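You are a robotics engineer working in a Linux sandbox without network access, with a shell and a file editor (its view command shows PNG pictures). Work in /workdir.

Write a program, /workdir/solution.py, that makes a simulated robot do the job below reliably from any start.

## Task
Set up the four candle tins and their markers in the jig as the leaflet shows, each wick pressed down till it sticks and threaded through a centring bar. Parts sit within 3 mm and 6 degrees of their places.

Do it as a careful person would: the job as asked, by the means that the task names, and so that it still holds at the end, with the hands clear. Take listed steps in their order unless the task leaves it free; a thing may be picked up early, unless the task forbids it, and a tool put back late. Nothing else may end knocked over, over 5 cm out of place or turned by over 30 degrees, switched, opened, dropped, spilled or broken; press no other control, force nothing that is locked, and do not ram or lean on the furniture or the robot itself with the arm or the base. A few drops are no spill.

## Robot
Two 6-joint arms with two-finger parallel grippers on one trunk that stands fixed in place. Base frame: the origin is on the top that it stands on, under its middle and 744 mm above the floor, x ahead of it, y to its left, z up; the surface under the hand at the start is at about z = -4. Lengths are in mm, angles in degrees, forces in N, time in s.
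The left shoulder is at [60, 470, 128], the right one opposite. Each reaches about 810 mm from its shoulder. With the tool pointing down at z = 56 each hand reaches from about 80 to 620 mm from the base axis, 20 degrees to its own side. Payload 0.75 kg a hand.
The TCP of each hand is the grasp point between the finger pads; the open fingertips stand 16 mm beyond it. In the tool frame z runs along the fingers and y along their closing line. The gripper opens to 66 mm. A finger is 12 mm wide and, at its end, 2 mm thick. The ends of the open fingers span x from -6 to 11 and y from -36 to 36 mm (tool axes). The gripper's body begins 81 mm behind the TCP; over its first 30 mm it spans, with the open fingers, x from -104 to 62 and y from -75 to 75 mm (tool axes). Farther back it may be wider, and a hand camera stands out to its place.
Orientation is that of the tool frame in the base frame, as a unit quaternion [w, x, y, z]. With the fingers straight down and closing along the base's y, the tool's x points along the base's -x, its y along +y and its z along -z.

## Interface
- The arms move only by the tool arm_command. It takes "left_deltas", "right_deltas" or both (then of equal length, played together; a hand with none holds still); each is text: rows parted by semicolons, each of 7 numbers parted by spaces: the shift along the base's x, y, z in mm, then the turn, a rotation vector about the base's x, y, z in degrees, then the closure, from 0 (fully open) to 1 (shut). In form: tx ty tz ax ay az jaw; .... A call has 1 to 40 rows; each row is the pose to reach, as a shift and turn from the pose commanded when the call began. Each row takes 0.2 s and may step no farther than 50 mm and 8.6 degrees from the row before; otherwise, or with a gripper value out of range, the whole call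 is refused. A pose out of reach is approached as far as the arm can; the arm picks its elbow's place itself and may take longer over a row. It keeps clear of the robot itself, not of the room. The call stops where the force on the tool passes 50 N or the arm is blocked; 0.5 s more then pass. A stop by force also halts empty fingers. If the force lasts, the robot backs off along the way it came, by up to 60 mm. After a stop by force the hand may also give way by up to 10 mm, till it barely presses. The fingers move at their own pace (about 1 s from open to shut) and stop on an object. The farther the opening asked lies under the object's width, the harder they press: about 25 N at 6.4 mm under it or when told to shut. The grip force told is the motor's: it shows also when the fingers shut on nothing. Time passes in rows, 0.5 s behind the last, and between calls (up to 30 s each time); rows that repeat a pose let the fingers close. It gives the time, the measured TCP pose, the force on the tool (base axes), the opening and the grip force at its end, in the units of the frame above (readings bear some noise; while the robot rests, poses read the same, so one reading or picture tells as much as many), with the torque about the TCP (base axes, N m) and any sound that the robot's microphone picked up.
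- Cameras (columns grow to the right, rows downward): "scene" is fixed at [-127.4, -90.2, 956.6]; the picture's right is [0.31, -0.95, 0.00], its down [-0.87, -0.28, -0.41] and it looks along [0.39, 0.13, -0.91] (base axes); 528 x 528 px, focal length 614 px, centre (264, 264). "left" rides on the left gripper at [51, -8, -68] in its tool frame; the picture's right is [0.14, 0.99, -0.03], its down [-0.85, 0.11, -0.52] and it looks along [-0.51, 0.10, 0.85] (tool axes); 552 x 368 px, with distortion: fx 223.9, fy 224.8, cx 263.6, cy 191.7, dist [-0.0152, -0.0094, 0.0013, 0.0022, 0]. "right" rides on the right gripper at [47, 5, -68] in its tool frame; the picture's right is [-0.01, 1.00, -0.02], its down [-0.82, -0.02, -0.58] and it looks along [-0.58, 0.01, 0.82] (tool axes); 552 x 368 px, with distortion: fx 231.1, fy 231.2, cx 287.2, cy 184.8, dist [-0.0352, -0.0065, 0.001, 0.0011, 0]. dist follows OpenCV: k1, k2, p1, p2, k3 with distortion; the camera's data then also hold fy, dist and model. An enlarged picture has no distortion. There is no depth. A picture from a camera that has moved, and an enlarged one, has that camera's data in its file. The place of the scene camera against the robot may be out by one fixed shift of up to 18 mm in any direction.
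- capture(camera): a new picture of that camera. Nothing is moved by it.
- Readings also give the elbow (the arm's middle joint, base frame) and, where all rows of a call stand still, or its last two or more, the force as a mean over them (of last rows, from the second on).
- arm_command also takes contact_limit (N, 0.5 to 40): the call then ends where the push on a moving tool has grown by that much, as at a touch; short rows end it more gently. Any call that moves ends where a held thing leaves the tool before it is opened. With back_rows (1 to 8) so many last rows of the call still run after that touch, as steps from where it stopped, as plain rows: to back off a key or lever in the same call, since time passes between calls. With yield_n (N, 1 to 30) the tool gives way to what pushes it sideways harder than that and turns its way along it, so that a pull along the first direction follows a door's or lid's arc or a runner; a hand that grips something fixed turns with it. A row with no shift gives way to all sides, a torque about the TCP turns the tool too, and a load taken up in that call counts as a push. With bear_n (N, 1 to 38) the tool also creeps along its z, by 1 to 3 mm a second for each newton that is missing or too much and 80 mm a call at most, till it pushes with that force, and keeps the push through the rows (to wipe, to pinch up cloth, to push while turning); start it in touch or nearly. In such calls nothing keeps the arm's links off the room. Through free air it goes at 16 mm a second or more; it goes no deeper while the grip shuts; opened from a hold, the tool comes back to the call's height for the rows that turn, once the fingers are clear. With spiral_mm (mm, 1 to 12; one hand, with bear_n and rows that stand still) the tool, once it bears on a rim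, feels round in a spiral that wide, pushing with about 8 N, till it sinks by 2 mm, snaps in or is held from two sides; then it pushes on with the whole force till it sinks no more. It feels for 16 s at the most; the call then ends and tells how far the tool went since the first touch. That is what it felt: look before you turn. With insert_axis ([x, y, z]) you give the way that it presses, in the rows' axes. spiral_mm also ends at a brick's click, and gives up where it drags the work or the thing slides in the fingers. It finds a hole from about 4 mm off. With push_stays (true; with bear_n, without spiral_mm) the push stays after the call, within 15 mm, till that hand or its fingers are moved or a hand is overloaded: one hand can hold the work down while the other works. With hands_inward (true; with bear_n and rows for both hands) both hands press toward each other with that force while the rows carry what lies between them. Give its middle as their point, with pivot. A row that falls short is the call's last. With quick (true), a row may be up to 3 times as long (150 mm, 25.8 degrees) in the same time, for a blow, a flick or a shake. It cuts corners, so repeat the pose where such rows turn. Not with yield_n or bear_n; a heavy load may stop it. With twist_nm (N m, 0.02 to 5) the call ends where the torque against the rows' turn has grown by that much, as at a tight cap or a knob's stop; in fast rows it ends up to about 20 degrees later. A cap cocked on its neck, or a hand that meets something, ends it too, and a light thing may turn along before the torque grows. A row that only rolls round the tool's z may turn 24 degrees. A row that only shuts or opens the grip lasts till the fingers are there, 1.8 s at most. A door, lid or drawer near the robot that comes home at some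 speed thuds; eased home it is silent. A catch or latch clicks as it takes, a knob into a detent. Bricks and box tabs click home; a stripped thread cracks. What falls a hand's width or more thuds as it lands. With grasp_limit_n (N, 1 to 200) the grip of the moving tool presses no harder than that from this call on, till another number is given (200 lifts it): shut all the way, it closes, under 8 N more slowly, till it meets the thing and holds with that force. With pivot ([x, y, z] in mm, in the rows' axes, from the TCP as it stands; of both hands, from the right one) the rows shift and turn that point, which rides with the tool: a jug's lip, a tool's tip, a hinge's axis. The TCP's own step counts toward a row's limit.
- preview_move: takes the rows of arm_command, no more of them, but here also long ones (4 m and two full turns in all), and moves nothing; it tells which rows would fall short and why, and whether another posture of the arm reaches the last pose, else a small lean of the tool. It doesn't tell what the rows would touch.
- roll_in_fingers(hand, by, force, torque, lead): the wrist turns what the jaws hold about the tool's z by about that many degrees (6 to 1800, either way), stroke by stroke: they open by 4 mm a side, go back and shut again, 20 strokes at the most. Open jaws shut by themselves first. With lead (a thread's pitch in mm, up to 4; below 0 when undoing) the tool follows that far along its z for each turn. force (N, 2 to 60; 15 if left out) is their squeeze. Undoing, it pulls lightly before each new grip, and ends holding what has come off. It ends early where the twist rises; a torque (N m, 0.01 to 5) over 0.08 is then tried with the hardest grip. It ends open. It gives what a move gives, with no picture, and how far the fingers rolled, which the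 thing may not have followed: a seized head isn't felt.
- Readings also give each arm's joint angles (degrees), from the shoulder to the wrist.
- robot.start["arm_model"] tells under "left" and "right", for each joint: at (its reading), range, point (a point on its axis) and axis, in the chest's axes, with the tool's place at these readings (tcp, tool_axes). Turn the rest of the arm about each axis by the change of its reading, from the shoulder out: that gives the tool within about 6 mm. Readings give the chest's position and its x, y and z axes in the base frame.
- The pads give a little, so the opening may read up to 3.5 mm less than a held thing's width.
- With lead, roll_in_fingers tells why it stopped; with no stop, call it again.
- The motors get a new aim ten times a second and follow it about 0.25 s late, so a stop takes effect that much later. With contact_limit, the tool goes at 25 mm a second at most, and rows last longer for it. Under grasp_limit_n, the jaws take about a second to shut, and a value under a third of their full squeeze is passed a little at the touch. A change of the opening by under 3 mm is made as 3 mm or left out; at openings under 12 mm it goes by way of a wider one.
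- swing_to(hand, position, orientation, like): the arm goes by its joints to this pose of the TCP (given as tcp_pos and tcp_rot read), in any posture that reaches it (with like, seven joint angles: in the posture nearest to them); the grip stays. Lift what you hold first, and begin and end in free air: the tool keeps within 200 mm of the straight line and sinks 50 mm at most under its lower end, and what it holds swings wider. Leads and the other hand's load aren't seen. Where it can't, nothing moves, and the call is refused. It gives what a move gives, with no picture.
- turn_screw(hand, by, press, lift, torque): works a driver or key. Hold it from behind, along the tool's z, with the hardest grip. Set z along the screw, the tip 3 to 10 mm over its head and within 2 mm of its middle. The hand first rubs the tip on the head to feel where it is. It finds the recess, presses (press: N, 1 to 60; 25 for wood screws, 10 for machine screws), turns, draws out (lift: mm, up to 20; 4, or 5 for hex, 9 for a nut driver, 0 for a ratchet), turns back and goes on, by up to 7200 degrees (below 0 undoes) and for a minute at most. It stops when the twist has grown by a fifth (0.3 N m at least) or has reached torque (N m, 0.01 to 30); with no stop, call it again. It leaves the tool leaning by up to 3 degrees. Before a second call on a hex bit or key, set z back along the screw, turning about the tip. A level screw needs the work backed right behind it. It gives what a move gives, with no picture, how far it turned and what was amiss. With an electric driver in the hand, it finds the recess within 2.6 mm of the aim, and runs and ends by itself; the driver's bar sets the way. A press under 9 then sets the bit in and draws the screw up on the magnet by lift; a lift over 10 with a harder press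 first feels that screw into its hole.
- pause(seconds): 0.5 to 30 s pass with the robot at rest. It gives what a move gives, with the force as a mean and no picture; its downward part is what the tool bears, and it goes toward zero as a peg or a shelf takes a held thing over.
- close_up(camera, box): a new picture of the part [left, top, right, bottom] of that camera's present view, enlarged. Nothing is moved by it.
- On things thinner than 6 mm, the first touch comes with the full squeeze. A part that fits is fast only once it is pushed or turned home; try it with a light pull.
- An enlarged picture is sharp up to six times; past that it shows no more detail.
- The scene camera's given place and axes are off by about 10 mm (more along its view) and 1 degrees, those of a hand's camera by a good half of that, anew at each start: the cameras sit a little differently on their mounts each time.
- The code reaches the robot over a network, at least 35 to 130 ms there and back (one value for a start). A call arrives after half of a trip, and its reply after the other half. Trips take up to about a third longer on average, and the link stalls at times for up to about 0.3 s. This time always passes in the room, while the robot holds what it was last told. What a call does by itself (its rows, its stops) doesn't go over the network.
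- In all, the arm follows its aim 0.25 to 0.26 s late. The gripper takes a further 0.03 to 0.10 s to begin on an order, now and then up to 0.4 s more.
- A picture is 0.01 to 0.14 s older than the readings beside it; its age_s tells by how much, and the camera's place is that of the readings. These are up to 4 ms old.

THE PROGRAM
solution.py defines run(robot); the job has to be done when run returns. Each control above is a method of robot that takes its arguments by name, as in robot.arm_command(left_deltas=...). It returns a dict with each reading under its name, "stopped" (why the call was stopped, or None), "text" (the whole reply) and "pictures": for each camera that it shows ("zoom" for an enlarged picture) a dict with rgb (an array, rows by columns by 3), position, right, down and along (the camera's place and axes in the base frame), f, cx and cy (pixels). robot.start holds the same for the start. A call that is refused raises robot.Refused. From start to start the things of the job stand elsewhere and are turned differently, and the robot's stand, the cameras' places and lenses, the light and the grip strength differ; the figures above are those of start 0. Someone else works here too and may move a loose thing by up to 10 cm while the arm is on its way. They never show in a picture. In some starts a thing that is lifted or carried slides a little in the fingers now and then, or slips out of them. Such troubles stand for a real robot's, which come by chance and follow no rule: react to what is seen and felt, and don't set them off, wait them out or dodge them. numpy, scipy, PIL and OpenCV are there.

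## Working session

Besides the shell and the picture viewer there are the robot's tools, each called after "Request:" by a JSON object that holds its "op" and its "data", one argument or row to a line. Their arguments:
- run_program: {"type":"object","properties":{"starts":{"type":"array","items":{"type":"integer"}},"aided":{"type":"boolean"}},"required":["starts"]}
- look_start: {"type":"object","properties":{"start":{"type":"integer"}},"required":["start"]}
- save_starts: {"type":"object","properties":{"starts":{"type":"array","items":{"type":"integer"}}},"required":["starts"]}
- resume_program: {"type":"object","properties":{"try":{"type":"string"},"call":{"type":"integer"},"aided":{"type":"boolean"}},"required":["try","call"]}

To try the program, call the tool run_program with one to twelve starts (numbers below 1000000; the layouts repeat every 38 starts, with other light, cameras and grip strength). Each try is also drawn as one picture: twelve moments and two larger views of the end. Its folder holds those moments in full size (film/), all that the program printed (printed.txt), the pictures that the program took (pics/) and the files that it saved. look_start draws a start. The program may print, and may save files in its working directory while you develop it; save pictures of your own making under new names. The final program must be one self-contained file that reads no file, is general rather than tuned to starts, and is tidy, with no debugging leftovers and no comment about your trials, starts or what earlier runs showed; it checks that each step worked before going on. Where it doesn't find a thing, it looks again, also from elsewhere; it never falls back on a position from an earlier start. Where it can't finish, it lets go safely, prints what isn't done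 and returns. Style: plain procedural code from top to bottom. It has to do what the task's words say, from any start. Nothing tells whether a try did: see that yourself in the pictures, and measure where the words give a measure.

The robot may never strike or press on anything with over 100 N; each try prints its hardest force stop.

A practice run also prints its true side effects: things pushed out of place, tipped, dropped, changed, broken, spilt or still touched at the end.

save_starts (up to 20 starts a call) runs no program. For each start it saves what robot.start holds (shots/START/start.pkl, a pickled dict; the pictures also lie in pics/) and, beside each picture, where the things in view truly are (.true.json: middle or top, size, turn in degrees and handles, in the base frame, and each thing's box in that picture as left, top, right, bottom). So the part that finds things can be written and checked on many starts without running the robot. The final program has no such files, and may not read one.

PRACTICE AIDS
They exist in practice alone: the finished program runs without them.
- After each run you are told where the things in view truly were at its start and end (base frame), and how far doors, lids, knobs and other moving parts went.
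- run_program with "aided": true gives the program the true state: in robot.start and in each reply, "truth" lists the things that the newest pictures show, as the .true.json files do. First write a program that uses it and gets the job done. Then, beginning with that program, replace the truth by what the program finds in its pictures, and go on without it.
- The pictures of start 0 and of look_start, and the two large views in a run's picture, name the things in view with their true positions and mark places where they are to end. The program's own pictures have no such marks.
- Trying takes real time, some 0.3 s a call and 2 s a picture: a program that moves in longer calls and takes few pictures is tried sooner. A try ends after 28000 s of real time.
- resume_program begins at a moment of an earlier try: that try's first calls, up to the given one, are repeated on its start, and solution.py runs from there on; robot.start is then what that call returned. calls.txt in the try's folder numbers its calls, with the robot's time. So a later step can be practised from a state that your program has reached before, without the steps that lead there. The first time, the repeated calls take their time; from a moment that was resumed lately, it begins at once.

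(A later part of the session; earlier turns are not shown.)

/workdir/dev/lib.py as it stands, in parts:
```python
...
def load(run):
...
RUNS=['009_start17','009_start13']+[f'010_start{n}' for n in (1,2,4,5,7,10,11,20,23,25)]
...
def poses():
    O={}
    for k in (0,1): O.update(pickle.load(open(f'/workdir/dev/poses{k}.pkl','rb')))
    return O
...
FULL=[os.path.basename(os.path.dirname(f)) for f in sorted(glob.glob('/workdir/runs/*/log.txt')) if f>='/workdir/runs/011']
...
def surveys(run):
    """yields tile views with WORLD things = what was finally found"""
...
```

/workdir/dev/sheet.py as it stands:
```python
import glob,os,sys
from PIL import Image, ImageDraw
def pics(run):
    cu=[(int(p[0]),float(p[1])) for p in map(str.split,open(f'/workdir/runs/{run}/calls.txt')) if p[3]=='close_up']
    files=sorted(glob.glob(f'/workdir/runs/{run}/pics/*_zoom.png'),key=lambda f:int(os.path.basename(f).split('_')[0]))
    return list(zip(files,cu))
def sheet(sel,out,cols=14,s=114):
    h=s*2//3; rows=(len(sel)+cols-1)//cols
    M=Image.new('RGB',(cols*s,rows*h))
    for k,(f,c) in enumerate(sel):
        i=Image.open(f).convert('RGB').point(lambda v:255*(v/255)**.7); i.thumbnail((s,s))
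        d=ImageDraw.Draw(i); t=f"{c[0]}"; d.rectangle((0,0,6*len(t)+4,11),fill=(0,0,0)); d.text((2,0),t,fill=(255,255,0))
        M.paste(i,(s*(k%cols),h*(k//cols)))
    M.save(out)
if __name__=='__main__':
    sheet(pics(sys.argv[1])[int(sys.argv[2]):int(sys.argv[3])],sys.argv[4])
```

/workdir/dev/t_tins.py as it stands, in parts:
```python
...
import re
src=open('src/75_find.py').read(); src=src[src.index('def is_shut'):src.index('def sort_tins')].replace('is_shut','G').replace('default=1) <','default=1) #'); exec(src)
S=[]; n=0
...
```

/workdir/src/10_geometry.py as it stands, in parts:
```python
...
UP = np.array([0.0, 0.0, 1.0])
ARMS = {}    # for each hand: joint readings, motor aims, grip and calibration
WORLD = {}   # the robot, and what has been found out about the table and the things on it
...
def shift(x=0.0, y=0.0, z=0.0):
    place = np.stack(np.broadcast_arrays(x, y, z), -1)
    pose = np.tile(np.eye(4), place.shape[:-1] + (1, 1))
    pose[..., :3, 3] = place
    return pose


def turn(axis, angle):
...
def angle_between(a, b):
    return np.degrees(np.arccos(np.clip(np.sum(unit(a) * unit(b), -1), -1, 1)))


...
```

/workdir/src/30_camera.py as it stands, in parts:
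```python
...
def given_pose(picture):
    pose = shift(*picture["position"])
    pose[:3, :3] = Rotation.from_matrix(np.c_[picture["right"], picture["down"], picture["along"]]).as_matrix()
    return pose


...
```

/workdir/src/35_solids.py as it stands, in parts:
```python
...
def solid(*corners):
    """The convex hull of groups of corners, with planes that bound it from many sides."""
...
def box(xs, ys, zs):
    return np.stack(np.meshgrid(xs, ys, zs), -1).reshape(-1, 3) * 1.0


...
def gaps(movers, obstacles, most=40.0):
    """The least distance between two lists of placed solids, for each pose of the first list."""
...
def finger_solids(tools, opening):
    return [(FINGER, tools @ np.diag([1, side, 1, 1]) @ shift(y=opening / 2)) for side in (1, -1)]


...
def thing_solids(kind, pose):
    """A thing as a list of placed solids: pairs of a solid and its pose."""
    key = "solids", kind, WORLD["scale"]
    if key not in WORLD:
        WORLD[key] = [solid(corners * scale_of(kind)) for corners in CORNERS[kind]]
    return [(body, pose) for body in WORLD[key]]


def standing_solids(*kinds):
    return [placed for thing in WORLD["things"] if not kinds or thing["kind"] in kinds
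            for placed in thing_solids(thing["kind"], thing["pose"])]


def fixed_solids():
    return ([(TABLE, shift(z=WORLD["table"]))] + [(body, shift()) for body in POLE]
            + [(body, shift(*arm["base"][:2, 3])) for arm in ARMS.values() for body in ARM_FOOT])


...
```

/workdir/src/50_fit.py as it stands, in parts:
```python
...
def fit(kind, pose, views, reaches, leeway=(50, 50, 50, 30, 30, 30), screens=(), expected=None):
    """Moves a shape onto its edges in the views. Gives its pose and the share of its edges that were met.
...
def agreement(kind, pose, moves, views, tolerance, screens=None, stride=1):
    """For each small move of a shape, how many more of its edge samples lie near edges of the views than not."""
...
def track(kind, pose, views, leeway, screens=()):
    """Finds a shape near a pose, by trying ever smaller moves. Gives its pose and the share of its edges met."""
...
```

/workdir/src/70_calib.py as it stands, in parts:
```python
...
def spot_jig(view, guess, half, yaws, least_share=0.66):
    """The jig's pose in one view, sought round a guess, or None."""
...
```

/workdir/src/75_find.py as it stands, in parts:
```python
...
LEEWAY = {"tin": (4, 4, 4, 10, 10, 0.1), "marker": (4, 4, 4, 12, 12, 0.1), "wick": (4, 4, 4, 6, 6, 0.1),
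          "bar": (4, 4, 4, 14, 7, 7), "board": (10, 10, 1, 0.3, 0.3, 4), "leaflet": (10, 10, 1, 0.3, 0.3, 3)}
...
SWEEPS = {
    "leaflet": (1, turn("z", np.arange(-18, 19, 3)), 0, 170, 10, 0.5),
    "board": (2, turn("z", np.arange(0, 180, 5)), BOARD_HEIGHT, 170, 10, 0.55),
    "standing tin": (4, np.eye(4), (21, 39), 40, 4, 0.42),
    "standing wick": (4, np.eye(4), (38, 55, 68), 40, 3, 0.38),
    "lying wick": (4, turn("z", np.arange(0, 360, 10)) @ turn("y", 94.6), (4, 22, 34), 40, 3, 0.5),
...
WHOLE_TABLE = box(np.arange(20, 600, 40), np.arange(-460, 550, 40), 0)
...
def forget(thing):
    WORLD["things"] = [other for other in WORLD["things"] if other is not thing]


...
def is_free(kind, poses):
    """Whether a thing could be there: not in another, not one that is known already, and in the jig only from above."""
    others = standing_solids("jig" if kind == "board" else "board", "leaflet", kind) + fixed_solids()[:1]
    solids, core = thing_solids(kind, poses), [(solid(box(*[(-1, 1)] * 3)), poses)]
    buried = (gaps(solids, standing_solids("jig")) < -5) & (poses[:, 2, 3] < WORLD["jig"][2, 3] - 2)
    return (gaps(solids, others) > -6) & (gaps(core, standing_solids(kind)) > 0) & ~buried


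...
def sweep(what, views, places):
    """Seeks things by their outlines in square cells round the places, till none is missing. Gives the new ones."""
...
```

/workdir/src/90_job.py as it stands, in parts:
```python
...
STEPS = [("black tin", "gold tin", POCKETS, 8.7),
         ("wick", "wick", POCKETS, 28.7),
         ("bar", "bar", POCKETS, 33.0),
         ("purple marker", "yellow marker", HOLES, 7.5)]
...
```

View /tmp/s37.png

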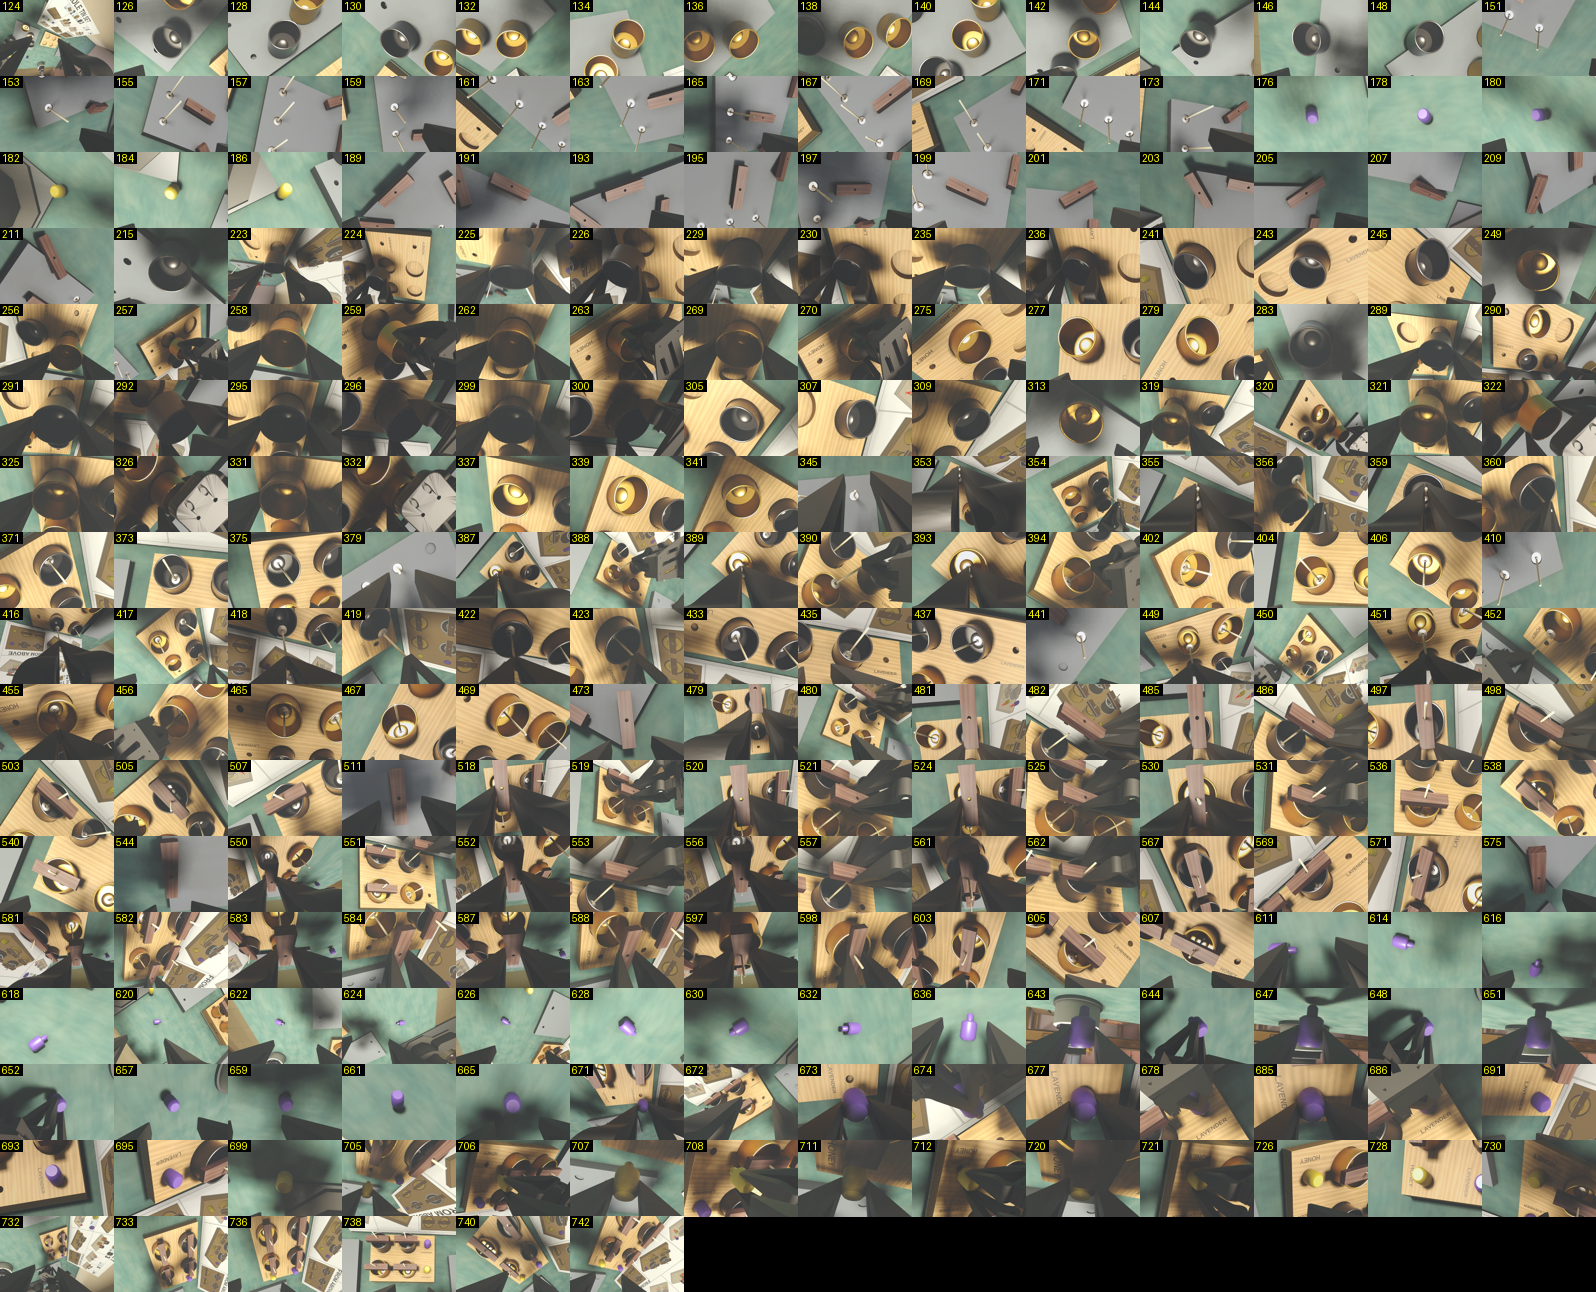

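View /tmp/s30.png

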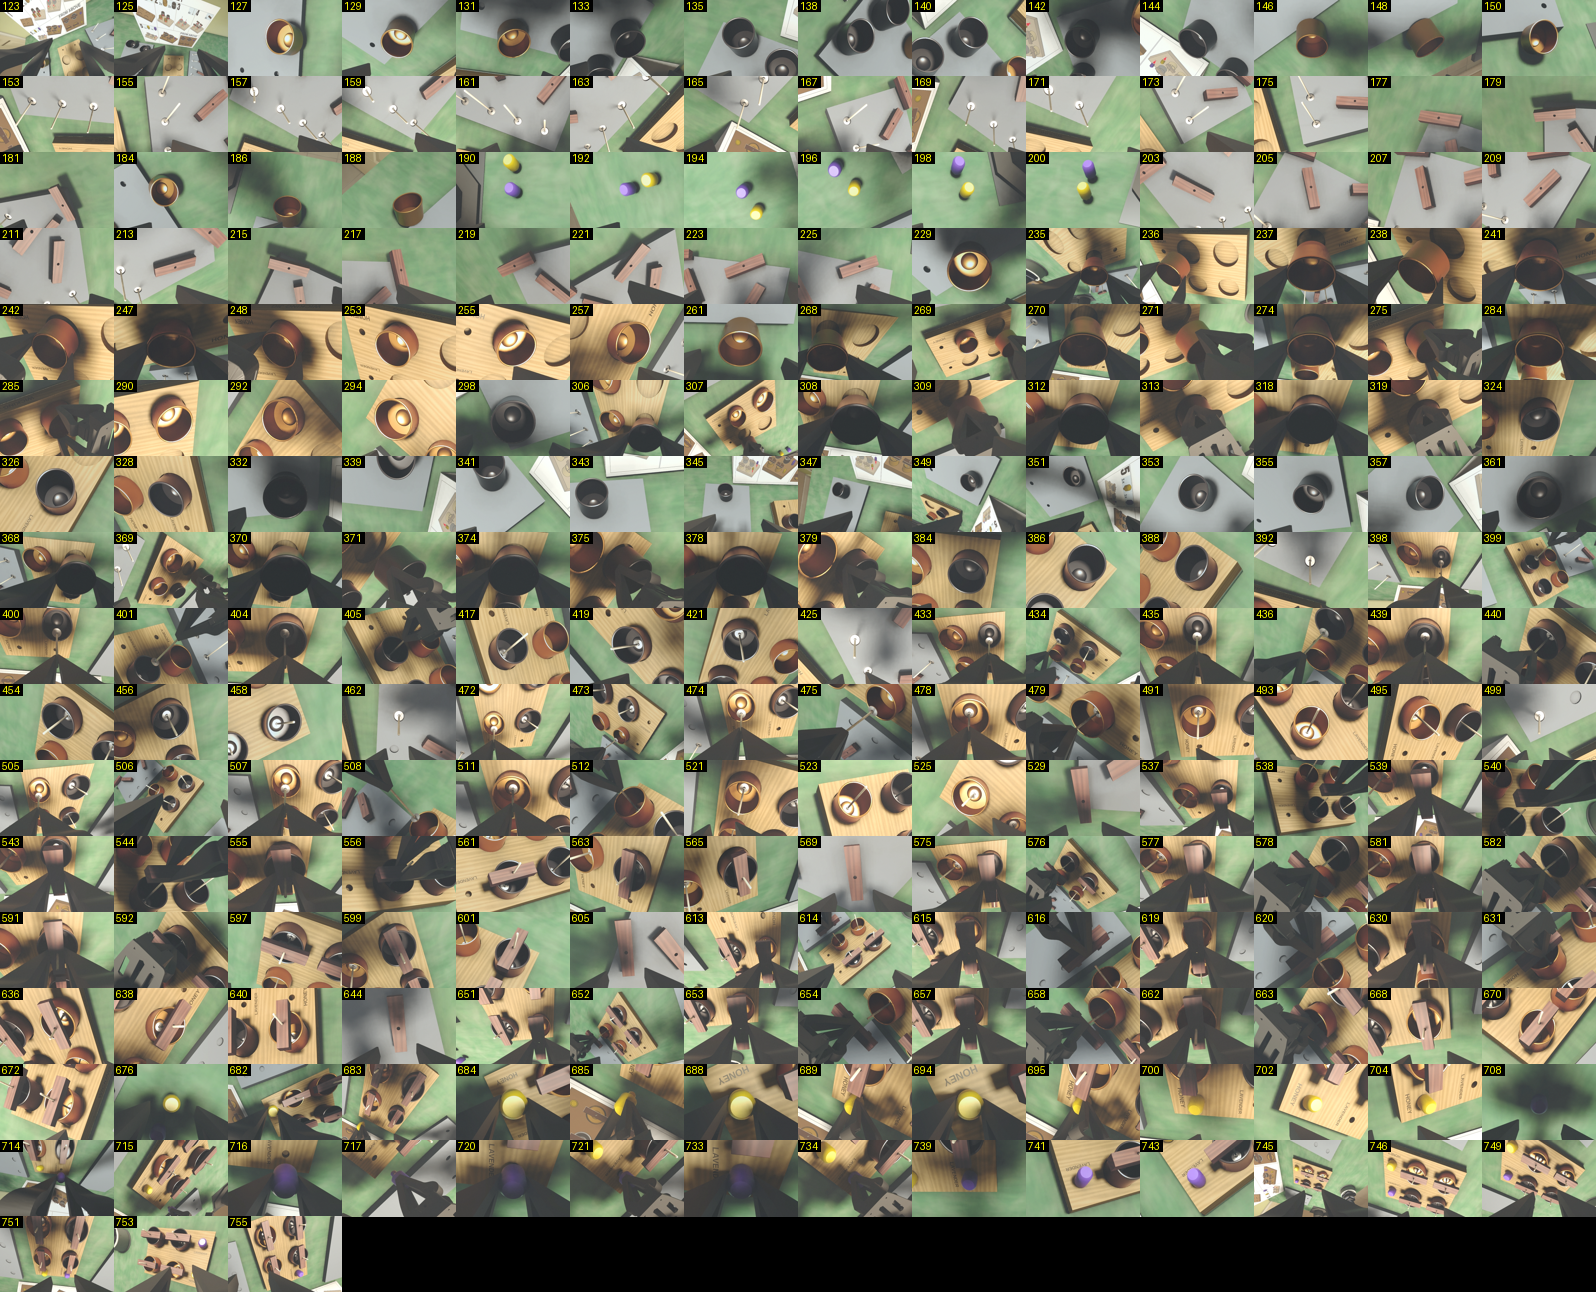

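View /tmp/s26.png

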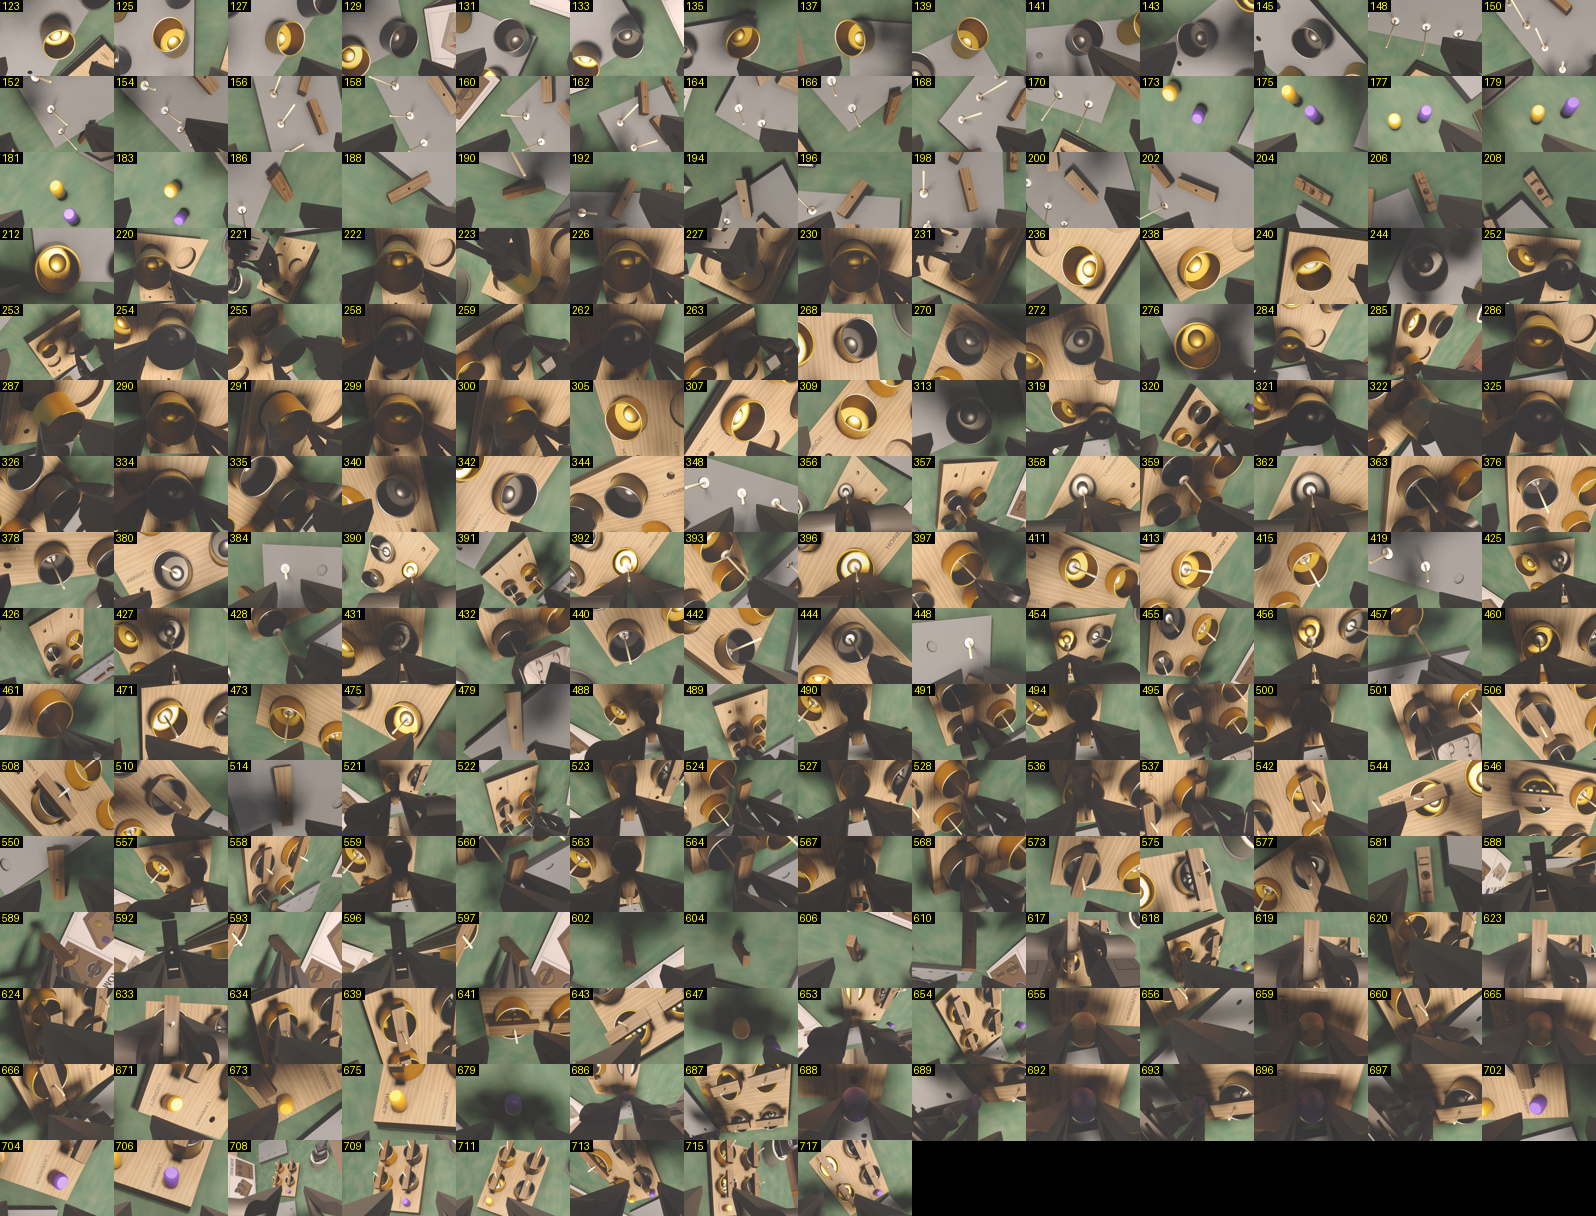

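View /tmp/s36.png

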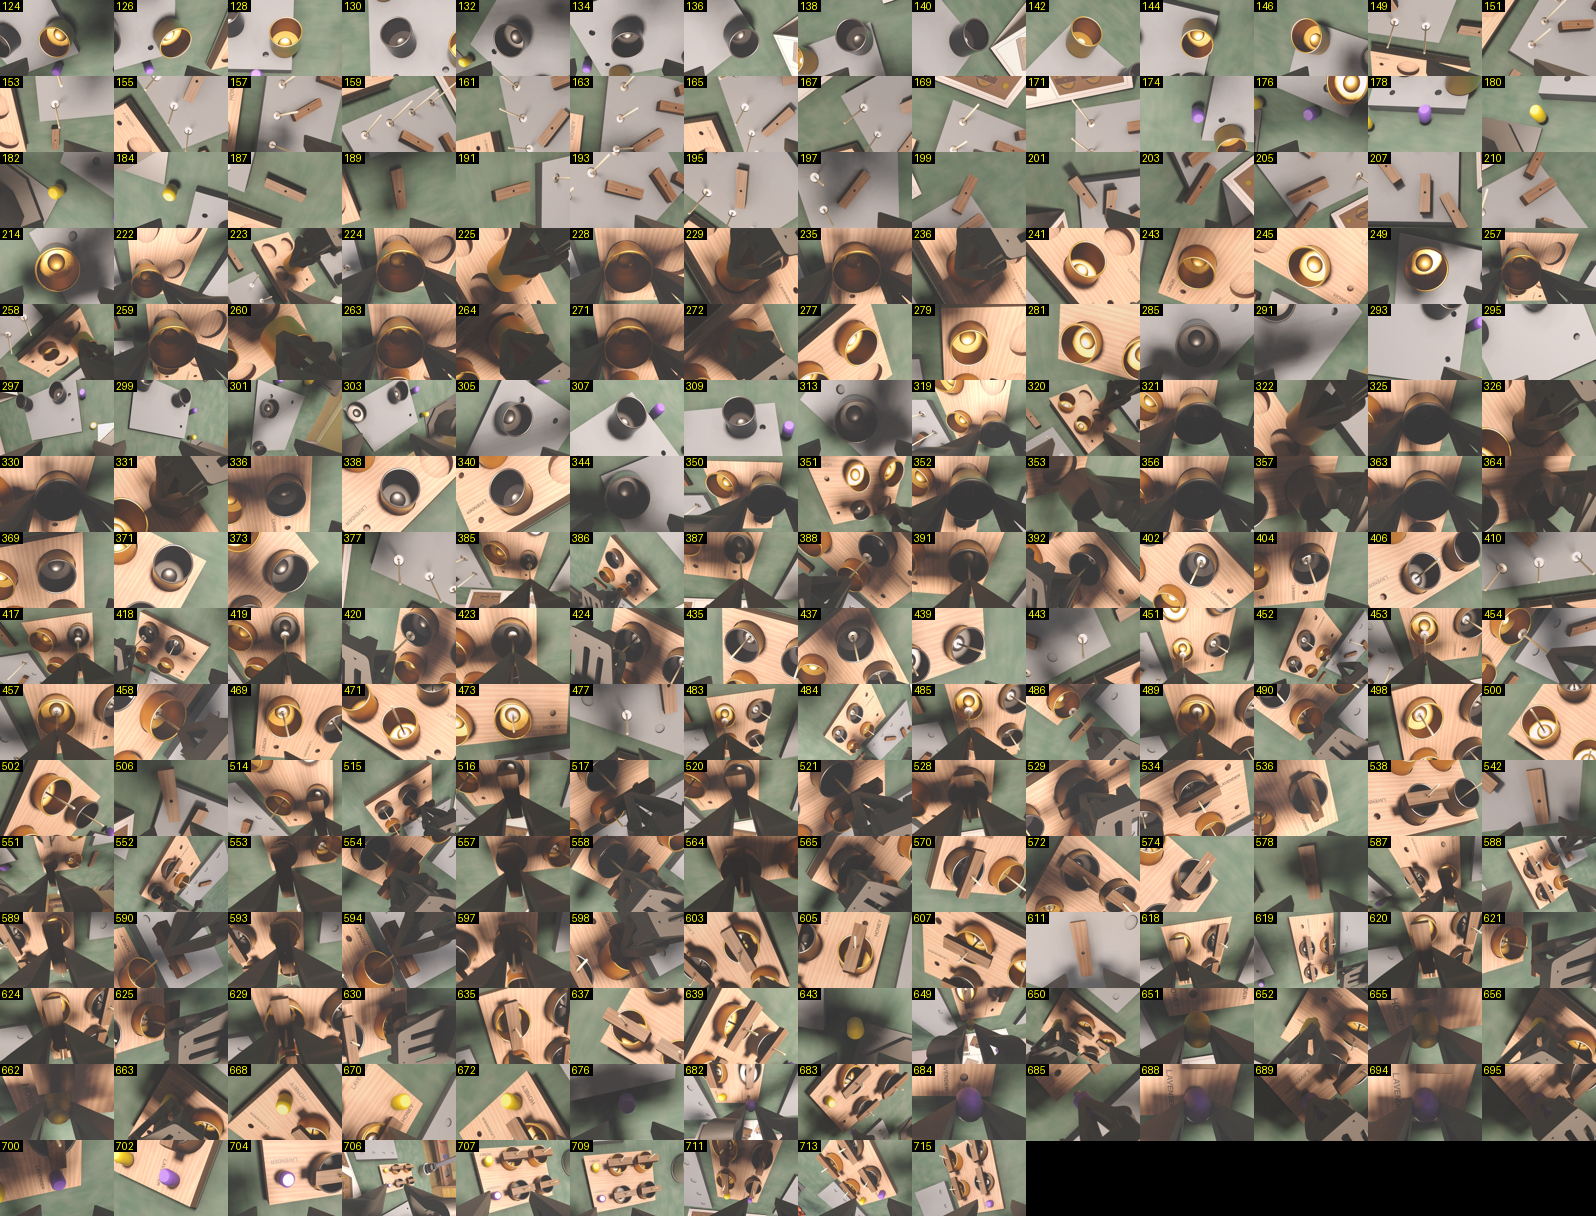

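```bash
cd /workdir
nproc; cat runs/021_start28/pics/$(ls runs/021_start28/pics | sort -n | tail -2 | head -1); echo
cat > dev/t_mast.py <<'E'
import sys; sys.path.insert(0,'/workdir/dev')
import lib
from lib import *
from multiprocessing import Pool
def job(run):
    out=[]
    try:
        for tiles,V in surveys(run):
            WORLD.setdefault('dice',np.random.default_rng(0))
            real=[t for t in WORLD['things'] if t['kind']!='jig']; bad=[]
            for t in real:
                keep=WORLD['things']; forget(t)
                if not is_free(t['kind'],t['pose'][None])[0]: bad.append((t['kind'],t['pose'][:3,3].round()))
                WORLD['things']=keep
            extra=[]
            for what in ('standing tin','standing wick'):
                SWEEPS[what]=(8,)+SWEEPS[what][1:]
                extra+=[(t['kind'],t['pose'][:3,3].round().tolist()) for t in sweep(what,tiles,WHOLE_TABLE)]
            out.append(f'{run} real {len(real)} rejected {bad} extra {extra}'); break
    except Exception as e: out.append(f'{run} skip {e!r}'[:80])
    return out
if __name__=='__main__':
    runs=RUNS+[r for r in FULL if r<'015']
    with Pool(int(sys.argv[1])) as p:
        for o in p.imap(job,runs):
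            for l in o: print(l,flush=True)
E
OMP_NUM_THREADS=1 OPENBLAS_NUM_THREADS=1 timeout 560 python3 dev/t_mast.py $(nproc)
```

```text
2
{"position": [172.1, -42.6, 279.6], "right": [-0.8095, -0.5716, -0.1345], "down": [-0.5785, 0.7369, 0.3496], "along": [-0.1008, 0.3607, -0.9272], "f": 325.3, "cx": 349.6, "cy": 308.9, "age_s": 0.025}
009_start17 skip KeyError('sort')
009_start13 skip KeyError('sort')
010_start1 skip KeyError('sort')
010_start2 skip KeyError('sort')
010_start4 skip KeyError('sort')
010_start5 skip KeyError('sort')
010_start7 skip KeyError('sort')
010_start10 skip KeyError('sort')
010_start11 skip KeyError('sort')
010_start20 skip KeyError('sort')
010_start23 skip KeyError('sort')
010_start25 skip KeyError('sort')
011_start25 real 17 rejected [] extra [('tin', [14.0, -446.0, 37.0])]
012_start10 real 17 rejected [] extra []
012_start17 real 17 rejected [] extra []
012_start20 real 17 rejected [] extra []
013_start41 real 17 rejected [] extra [('tin', [24.0, -444.0, 28.0]), ('tin', [80.0, 539.0, 27.0])]
013_start44 real 17 rejected [] extra [('tin', [79.0, -433.0, 31.0])]
013_start46 real 17 rejected [] extra []
013_start50 real 17 rejected [] extra [('tin', [6.0, -0.0, 39.0])]
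013_start52 real 17 rejected [] extra []
013_start53 real 17 rejected [] extra [('tin', [38.0, 431.0, 26.0])]
014_start12673 real 17 rejected [] extra [('tin', [26.0, 12.0, 14.0])]
014_start1998 real 17 rejected [] extra [('tin', [43.0, -428.0, 31.0]), ('tin', [46.0, 515.0, 29.0])]
014_start29542 real 17 rejected [] extra [('tin', [16.0, 21.0, 16.0])]
014_start342059 real 17 rejected [] extra [('tin', [0.0, 3.0, 37.0])]
014_start3838 real 17 rejected [] extra []
014_start570018 real 17 rejected [] extra [('tin', [6.0, 7.0, 36.0])]
014_start760442 real 17 rejected [] extra []
014_start89119 real 17 rejected [] extra []
```

```bash
cd /workdir && python3 - <<'E'
p='src/75_find.py'; s=open(p).read()
old='''    """Whether a thing could be there: not in another, not one that is known already, and in the jig only from above."""
    others = standing_solids("jig" if kind == "board" else "board", "leaflet", kind) + fixed_solids()[:1]
    solids, core = thing_solids(kind, poses), [(solid(box(*[(-1, 1)] * 3)), poses)]
    buried = (gaps(solids, standing_solids("jig")) < -5) & (poses[:, 2, 3] < WORLD["jig"][2, 3] - 2)
    return (gaps(solids, others) > -6) & (gaps(core, standing_solids(kind)) > 0) & ~buried
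'''
new='''    """Whether a thing could be there: not in another or the robot, not known already, in the jig only from above."""
    table, *mounts = fixed_solids()
    others = standing_solids("jig" if kind == "board" else "board", "leaflet", kind) + [table]
    solids, core = thing_solids(kind, poses), [(solid(box(*[(-1, 1)] * 3)), poses)]
    buried = (gaps(solids, standing_solids("jig")) < -5) & (poses[:, 2, 3] < WORLD["jig"][2, 3] - 2)
    return (gaps(solids, others) > -6) & (gaps(core, standing_solids(kind) + mounts) > 0) & ~buried
'''
print(s.count(old), s.count(new))
open(p,'w').write(s.replace(old,new))
E
sed -i "s/runs=RUNS+\[r for r in FULL if r<'015'\]/runs=[r for r in FULL if r<'015']/" dev/t_mast.py
OMP_NUM_THREADS=1 OPENBLAS_NUM_THREADS=1 timeout 560 python3 dev/t_mast.py 2
```

```text
1 0
011_start25 real 17 rejected [] extra []
012_start10 real 17 rejected [] extra []
012_start17 real 17 rejected [] extra []
012_start20 real 17 rejected [] extra []
013_start41 real 17 rejected [] extra []
013_start44 real 17 rejected [] extra []
013_start46 real 17 rejected [] extra []
013_start50 real 17 rejected [] extra []
013_start52 real 17 rejected [] extra []
013_start53 real 17 rejected [] extra []
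014_start12673 real 17 rejected [] extra []
014_start1998 real 17 rejected [] extra []
014_start29542 real 17 rejected [] extra []
014_start342059 real 17 rejected [] extra []
014_start3838 real 17 rejected [] extra []
014_start570018 real 17 rejected [] extra [('tin', [599.0, 522.0, 35.0])]
014_start760442 real 17 rejected [] extra []
014_start89119 real 17 rejected [] extra []
```

```bash
cd /workdir; ls shots | sort -n | tr '\n' ' '; echo; ls shots/$(ls shots | head -1)/pics; head -c 700 $(ls shots/$(ls shots | head -1)/pics/*scene.true.json); echo
cat > dev/measure.py <<'E'
"""Seating errors from the last four pictures of a try: the jig is fitted in each, then every part in the jig's frame."""
import sys; sys.path.insert(0,'/workdir/dev')
from lib import *
from multiprocessing import Pool
def mount(p,r,d,a): return given_pose(dict(position=p,right=r,down=d,along=a))
MOUNTS=[mount([51,-8,-68],[.14,.99,-.03],[-.85,.11,-.52],[-.51,.1,.85]),mount([47,5,-68],[-.01,1,-.02],[-.82,-.02,-.58],[-.58,.01,.82])]
def views_of(run,n=4):
    F=sorted(glob.glob(f'/workdir/runs/{run}/pics/*_zoom.png'),key=lambda f:int(f.split('/')[-1].split('_')[0]))[-n:]; V=[]
    for f in F:
        j=json.load(open(f[:-3]+'json')); rgb=np.float32(cv2.imread(f)[...,::-1]); P=given_pose(j)
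        V.append(dict(rgb=rgb,f=j['f'],centre=np.array([j['cx'],j['cy']])-.5,size=np.array(rgb.shape[1::-1]),pose=P,slack=.01,screens=[]))
    return V
def fingers(v): return [s for M in MOUNTS for s in finger_solids(v['pose']@inv(M),66)]
def job(run):
    WORLD.clear(); WORLD.update(scale=1.0,table=-4.,things=[],dice=np.random.default_rng(0)); ARMS.clear()
    seats=[(first.split()[-1],shift(x,y,h)) for first,_,places,h in STEPS for x,y in places]
    def solids(J,skip=None): return [s for i,(k,P) in enumerate(seats) if i!=skip for s in thing_solids('tin wall' if k=='tin' else k,J@P)]
    V=[]
    for v in views_of(run):
        ray=v['pose'][:3,:3]@np.r_[(v['size']/2-v['centre'])/v['f'],1]; best=(None,0)
        for z in (26,10,-5,40):
            g=shift(*(v['pose'][:3,3]+ray*(z-v['pose'][2,3])/ray[2])); v['screens']=fingers(v)
            J=spot_jig(v,g,240,np.arange(-44,45,4),0.0)
            if J is None: continue
            r=fit('jig',J,[v],(8,5,3,2,1,1,1),screens=solids(J))
            if r[1]>best[1]: best=r
        if best[1]>.66: v['pose']=inv(best[0])@v['pose']; v['screens']=fingers(v); V.append(v)
    if len(V)<3: return f'{run}: only {len(V)} views',[]
    out=[]
    for i,(k,P) in enumerate(seats):
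        scr=solids(shift(),i)+([] if k=='wick' else thing_solids('jig',shift()))
        Q,share=max((track(k,P,V,LEEWAY[k],scr) for _ in range(3)),key=lambda r:r[1])
        tw=90-abs(90-angle_between(Q[:3,0],P[:3,0])) if k=='bar' else 0
        out.append((k,norm((Q-P)[:3,3]),np.hypot(angle_between(Q[:3,2],UP),tw),share,(Q-P)[:3,3]))
    return f'{run} ({len(V)}v) '+' '.join(f'{k[0]}{d:.1f}/{a:.0f}'+('?' if s<.47 else '') for k,d,a,s,_ in out),out
if __name__=='__main__':
    runs=[os.path.basename(d) for d in sorted(glob.glob(f'/workdir/runs/{sys.argv[1]}*'))]; A=[]
    with Pool(2) as p:
        for line,out in p.imap(job,runs): print(line,flush=True); A+=out
    for kind in ('tin','wick','bar','marker'):
        X=[a for a in A if a[0]==kind]; print(kind,len(X),'worst mm',round(max(a[1] for a in X),2),'deg',round(max(a[2] for a in X),1),'mean',np.mean([a[4] for a in X],0),'sd',np.std([a[4] for a in X],0))
E
OMP_NUM_THREADS=1 OPENBLAS_NUM_THREADS=1 timeout 560 python3 dev/measure.py 021
```

```text
0 1 2 3 4 5 6 7 8 9 10 11 12 13 14 15 16 17 18 19 20 21 22 23 24 25 
000_left.json
000_left.png
000_left.true.json
000_right.json
000_right.png
000_right.true.json
000_scene.json
000_scene.png
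000_scene.true.json
{"time_s": 0.0, "things": [{"name": "wicking jig", "centre": [282.0, 65.0, 10.0], "size": [214.0, 158.0, 28.0], "yaw": -100.0, "tilt": 0, "foot_top_z": [-4.0, 24.0], "box": [185, 204, 343, 341]}, {"name": "black candle tin", "centre": [303.0, 380.0, 33.0], "size": [51.0, 51.0, 39.0], "yaw": -113.0, "tilt": 0, "foot_top_z": [13.0, 52.0], "box": [80, 183, 115, 219]}, {"name": "black candle tin", "centre": [375.0, 253.0, 33.0], "size": [51.0, 51.0, 39.0], "yaw": 78.0, "tilt": 0, "foot_top_z": [13.0, 52.0], "box": [165, 169, 196, 205]}, {"name": "gold candle tin", "centre": [406.0, 302.0, 33.0], "size": [51.0, 51.0, 39.0], "yaw": -116.0, "tilt": 0, "foot_top_z": [13.0, 52.0], "box": [146, 148, 1
021_start26: only 0 views
021_start27: only 1 views
021_start28 (4v) t3.0/22? t9.3/9? t2.3/23? t5.5/34? w4.5/7? w6.8/3? w6.9/14? w2.6/2? b10.1/2? b2.4/1 b11.0/2? b6.1/2 m8.2/10? m10.2/13?
021_start29 (4v) t0.9/1 t0.7/2 t1.3/1 t1.2/3 w0.7/0 w0.7/1 w1.7/0 w1.1/1 b0.9/0 b1.1/2 b1.8/1 b0.9/1 m0.4/0 m0.5/1
021_start30 (4v) t0.8/2 t1.0/1 t1.1/2 t1.6/2 w1.2/0 w1.6/0 w1.2/0 w0.5/0 b0.5/2 b1.4/2 b0.5/1 b0.8/1 m0.5/1 m0.5/1?
021_start31: only 0 views
021_start32: only 0 views
021_start33: only 0 views
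021_start34: only 0 views
021_start35: only 1 views
021_start36 (4v) t0.7/2 t0.8/1 t1.3/1 t0.5/1 w0.9/0 w0.7/0 w1.1/0 w0.6/0 b0.6/0 b1.0/1 b0.5/0 b1.0/0 m0.4/0 m0.4/1
021_start37: only 0 views
tin 16 worst mm 9.28 deg 33.7 mean [-0.79  0.44 -0.09] sd [2.51 1.05 0.85]
wick 16 worst mm 6.92 deg 14.0 mean [-0.29  0.15  0.58] sd [1.82 1.99 0.88]
bar 16 worst mm 10.96 deg 2.2 mean [1.14 0.31 0.03] sd [3.93 0.4  0.6 ]
marker 8 worst mm 10.21 deg 13.4 mean [-0.07  0.02  1.02] sd [0.96 4.13 1.59]
```

```bash
cd /workdir && python3 - <<'E'
p='dev/measure.py'; s=open(p).read()
s=s.replace("np.arange(-44,45,4),0.0)","np.arange(0,180,4),0.0)")
s=s.replace("""            r=fit('jig',J,[v],(8,5,3,2,1,1,1),screens=solids(J))
            if r[1]>best[1]: best=r
        if best[1]>.66: v['pose']=inv(best[0])@v['pose']; v['screens']=fingers(v); V.append(v)
""","""            for K in (J,J@turn('z',180)): v.setdefault('fits',[]).append(fit('jig',K,[v],(8,5,3,2,1,1,1),screens=solids(K)))
        if 'fits' in v: V.append(v)
    def pick(v,x): return max([r for r in v['fits'] if r[0][:3,0]@x>.95]+[(None,0)],key=lambda r:r[1])
    def worth(x): return sum(agreement(k,pick(v,x)[0]@P,shift([0]),[v],1.5)[0] for v in V if pick(v,x)[1]>.66 for k,P in seats)
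    x=max((r for v in V for r in v['fits']),key=lambda r:r[1])[0][:3,0]; x=max((x,-x),key=worth)
    V=[v for v in V if pick(v,x)[1]>.66]
    for v in V: v['pose']=inv(pick(v,x)[0])@v['pose']; v['screens']=fingers(v)
""")
open(p,'w').write(s)
E
OMP_NUM_THREADS=1 OPENBLAS_NUM_THREADS=1 timeout 560 python3 dev/measure.py 021
python3 - <<'E'
import sys; sys.path.insert(0,'/workdir/dev')
from lib import *
load('014_start1998'); R=[]
for f in glob.glob('/workdir/shots/*/pics/*.true.json'):
    for t in json.load(open(f))['things']:
        if t['name'].split()[-1] in('tin','bar','wick','marker'):
            R.append((round(float(gaps([(solid(box(*[(-1,1)]*3)),shift(*t['centre'])[None])],fixed_solids()[1:])[0]),1),f.split('/')[3],t['name'],tuple(t['centre'])))
print(len(set(R)),sorted(set(R))[:8])
E
```

```text
021_start26: only 2 views
021_start27 (4v) t1.1/1 t0.9/1 t1.4/1 t1.3/1 w1.0/0 w1.2/0 w1.8/1 w1.4/1 b0.7/0 b1.6/1 b1.9/2 b0.8/2 m0.5/0 m0.9/2
021_start28 (4v) t1.3/2 t1.3/2 t0.4/1 t1.7/1 w1.3/0 w1.2/1 w1.0/0 w1.1/0 b1.7/1 b0.7/1 b1.4/0 b1.5/0 m0.7/1 m0.4/0
021_start29 (4v) t0.9/1 t0.7/2 t1.3/1 t1.2/3 w0.7/0 w0.7/1 w1.7/0 w1.1/1 b0.9/0 b1.1/2 b1.8/1 b0.9/1 m0.4/0 m0.5/1
021_start30 (4v) t0.8/2 t1.0/1 t1.1/2 t1.6/2 w1.2/0 w1.6/0 w1.2/0 w0.5/0 b0.5/2 b1.4/2 b0.5/1 b0.8/1 m0.5/1 m0.5/1?
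021_start31 (4v) t1.1/1 t1.7/1 t0.4/1 t2.1/2 w1.2/0 w1.6/1 w0.8/0 w1.7/0 b1.4/1 b2.0/1 b0.7/0 b1.0/0 m0.2/1 m0.6/1
021_start32 (4v) t1.6/2 t0.9/1 t1.7/2 t1.1/0 w1.7/0 w0.9/0 w1.7/1 w1.6/1 b2.0/2 b0.4/1 b1.1/1 b1.7/0 m0.5/2 m0.9/2
021_start33 (4v) t0.8/1 t0.9/0 t0.8/1 t1.1/1 w0.8/0 w1.0/0 w2.7/4? w1.2/1 b1.1/1 b0.7/0 b1.5/0 b1.4/1 m0.6/1 m0.6/1
021_start34 (4v) t2.8/7 t0.5/2 t1.7/2 t0.8/2 w1.6/1 w0.7/0 w1.2/0? w1.1/1 b1.9/1 b1.2/1 b1.9/1 b0.5/1 m0.6/1 m0.5/1
021_start35 (3v) t0.5/1 t1.1/2 t1.1/2 t1.8/4 w2.5/0 w1.0/0 w4.6/7 w2.0/2 b1.4/13 b9.0/4 b1.4/2 b6.0/7 m1.8/1 m0.5/1
021_start36 (4v) t0.7/2 t0.8/1 t1.3/1 t0.5/2 w0.9/0 w0.7/0 w1.1/0 w0.6/0 b0.6/0 b1.0/1 b0.5/0 b1.0/0 m0.4/0 m0.4/1
021_start37 (3v) t1.2/2 t1.3/1 t0.9/1 t1.7/2 w1.5/1 w1.0/1 w1.3/0 w1.2/1 b0.5/1 b1.7/2 b0.7/1 b1.6/1 m0.6/1 m0.2/1
tin 44 worst mm 2.82 deg 6.9 mean [-0.36 -0.   -0.03] sd [0.85 0.72 0.46]
wick 44 worst mm 4.59 deg 6.8 mean [-0.45 -0.09  0.7 ] sd [1.01 0.64 0.32]
bar 44 worst mm 9.04 deg 13.2 mean [-0.26  0.09 -0.09] sd [1.24 0.77 1.42]
marker 22 worst mm 1.79 deg 2.2 mean [0.13 0.12 0.19] sd [0.3  0.32 0.42]
363 [(9.6, '22', 'yellow scent marker', (170.0, 390.0, 11.0)), (10.0, '5', 'yellow scent marker', (171.0, 404.0, 11.0)), (11.0, '1', 'yellow scent marker', (151.0, 363.0, 13.0)), (11.1, '7', 'purple scent marker', (142.0, 352.0, 11.0)), (18.6, '25', 'purple scent marker', (180.0, 380.0, 15.0)), (24.1, '25', 'yellow scent marker', (168.0, 338.0, 15.0)), (25.7, '17', 'purple scent marker', (190.0, 360.0, 13.0)), (27.0, '2', 'centring bar', (166.0, -334.0, 13.0))]
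```

```bash
cd /workdir && python3 - <<'E'
import sys; sys.path.insert(0,'dev')
from sheet import *
sheet(pics('021_start35')[-4:]+pics('021_start34')[-4:]+pics('021_start26')[-4:],'/tmp/a.png',4,480)
E
```

```text
(no output)
```

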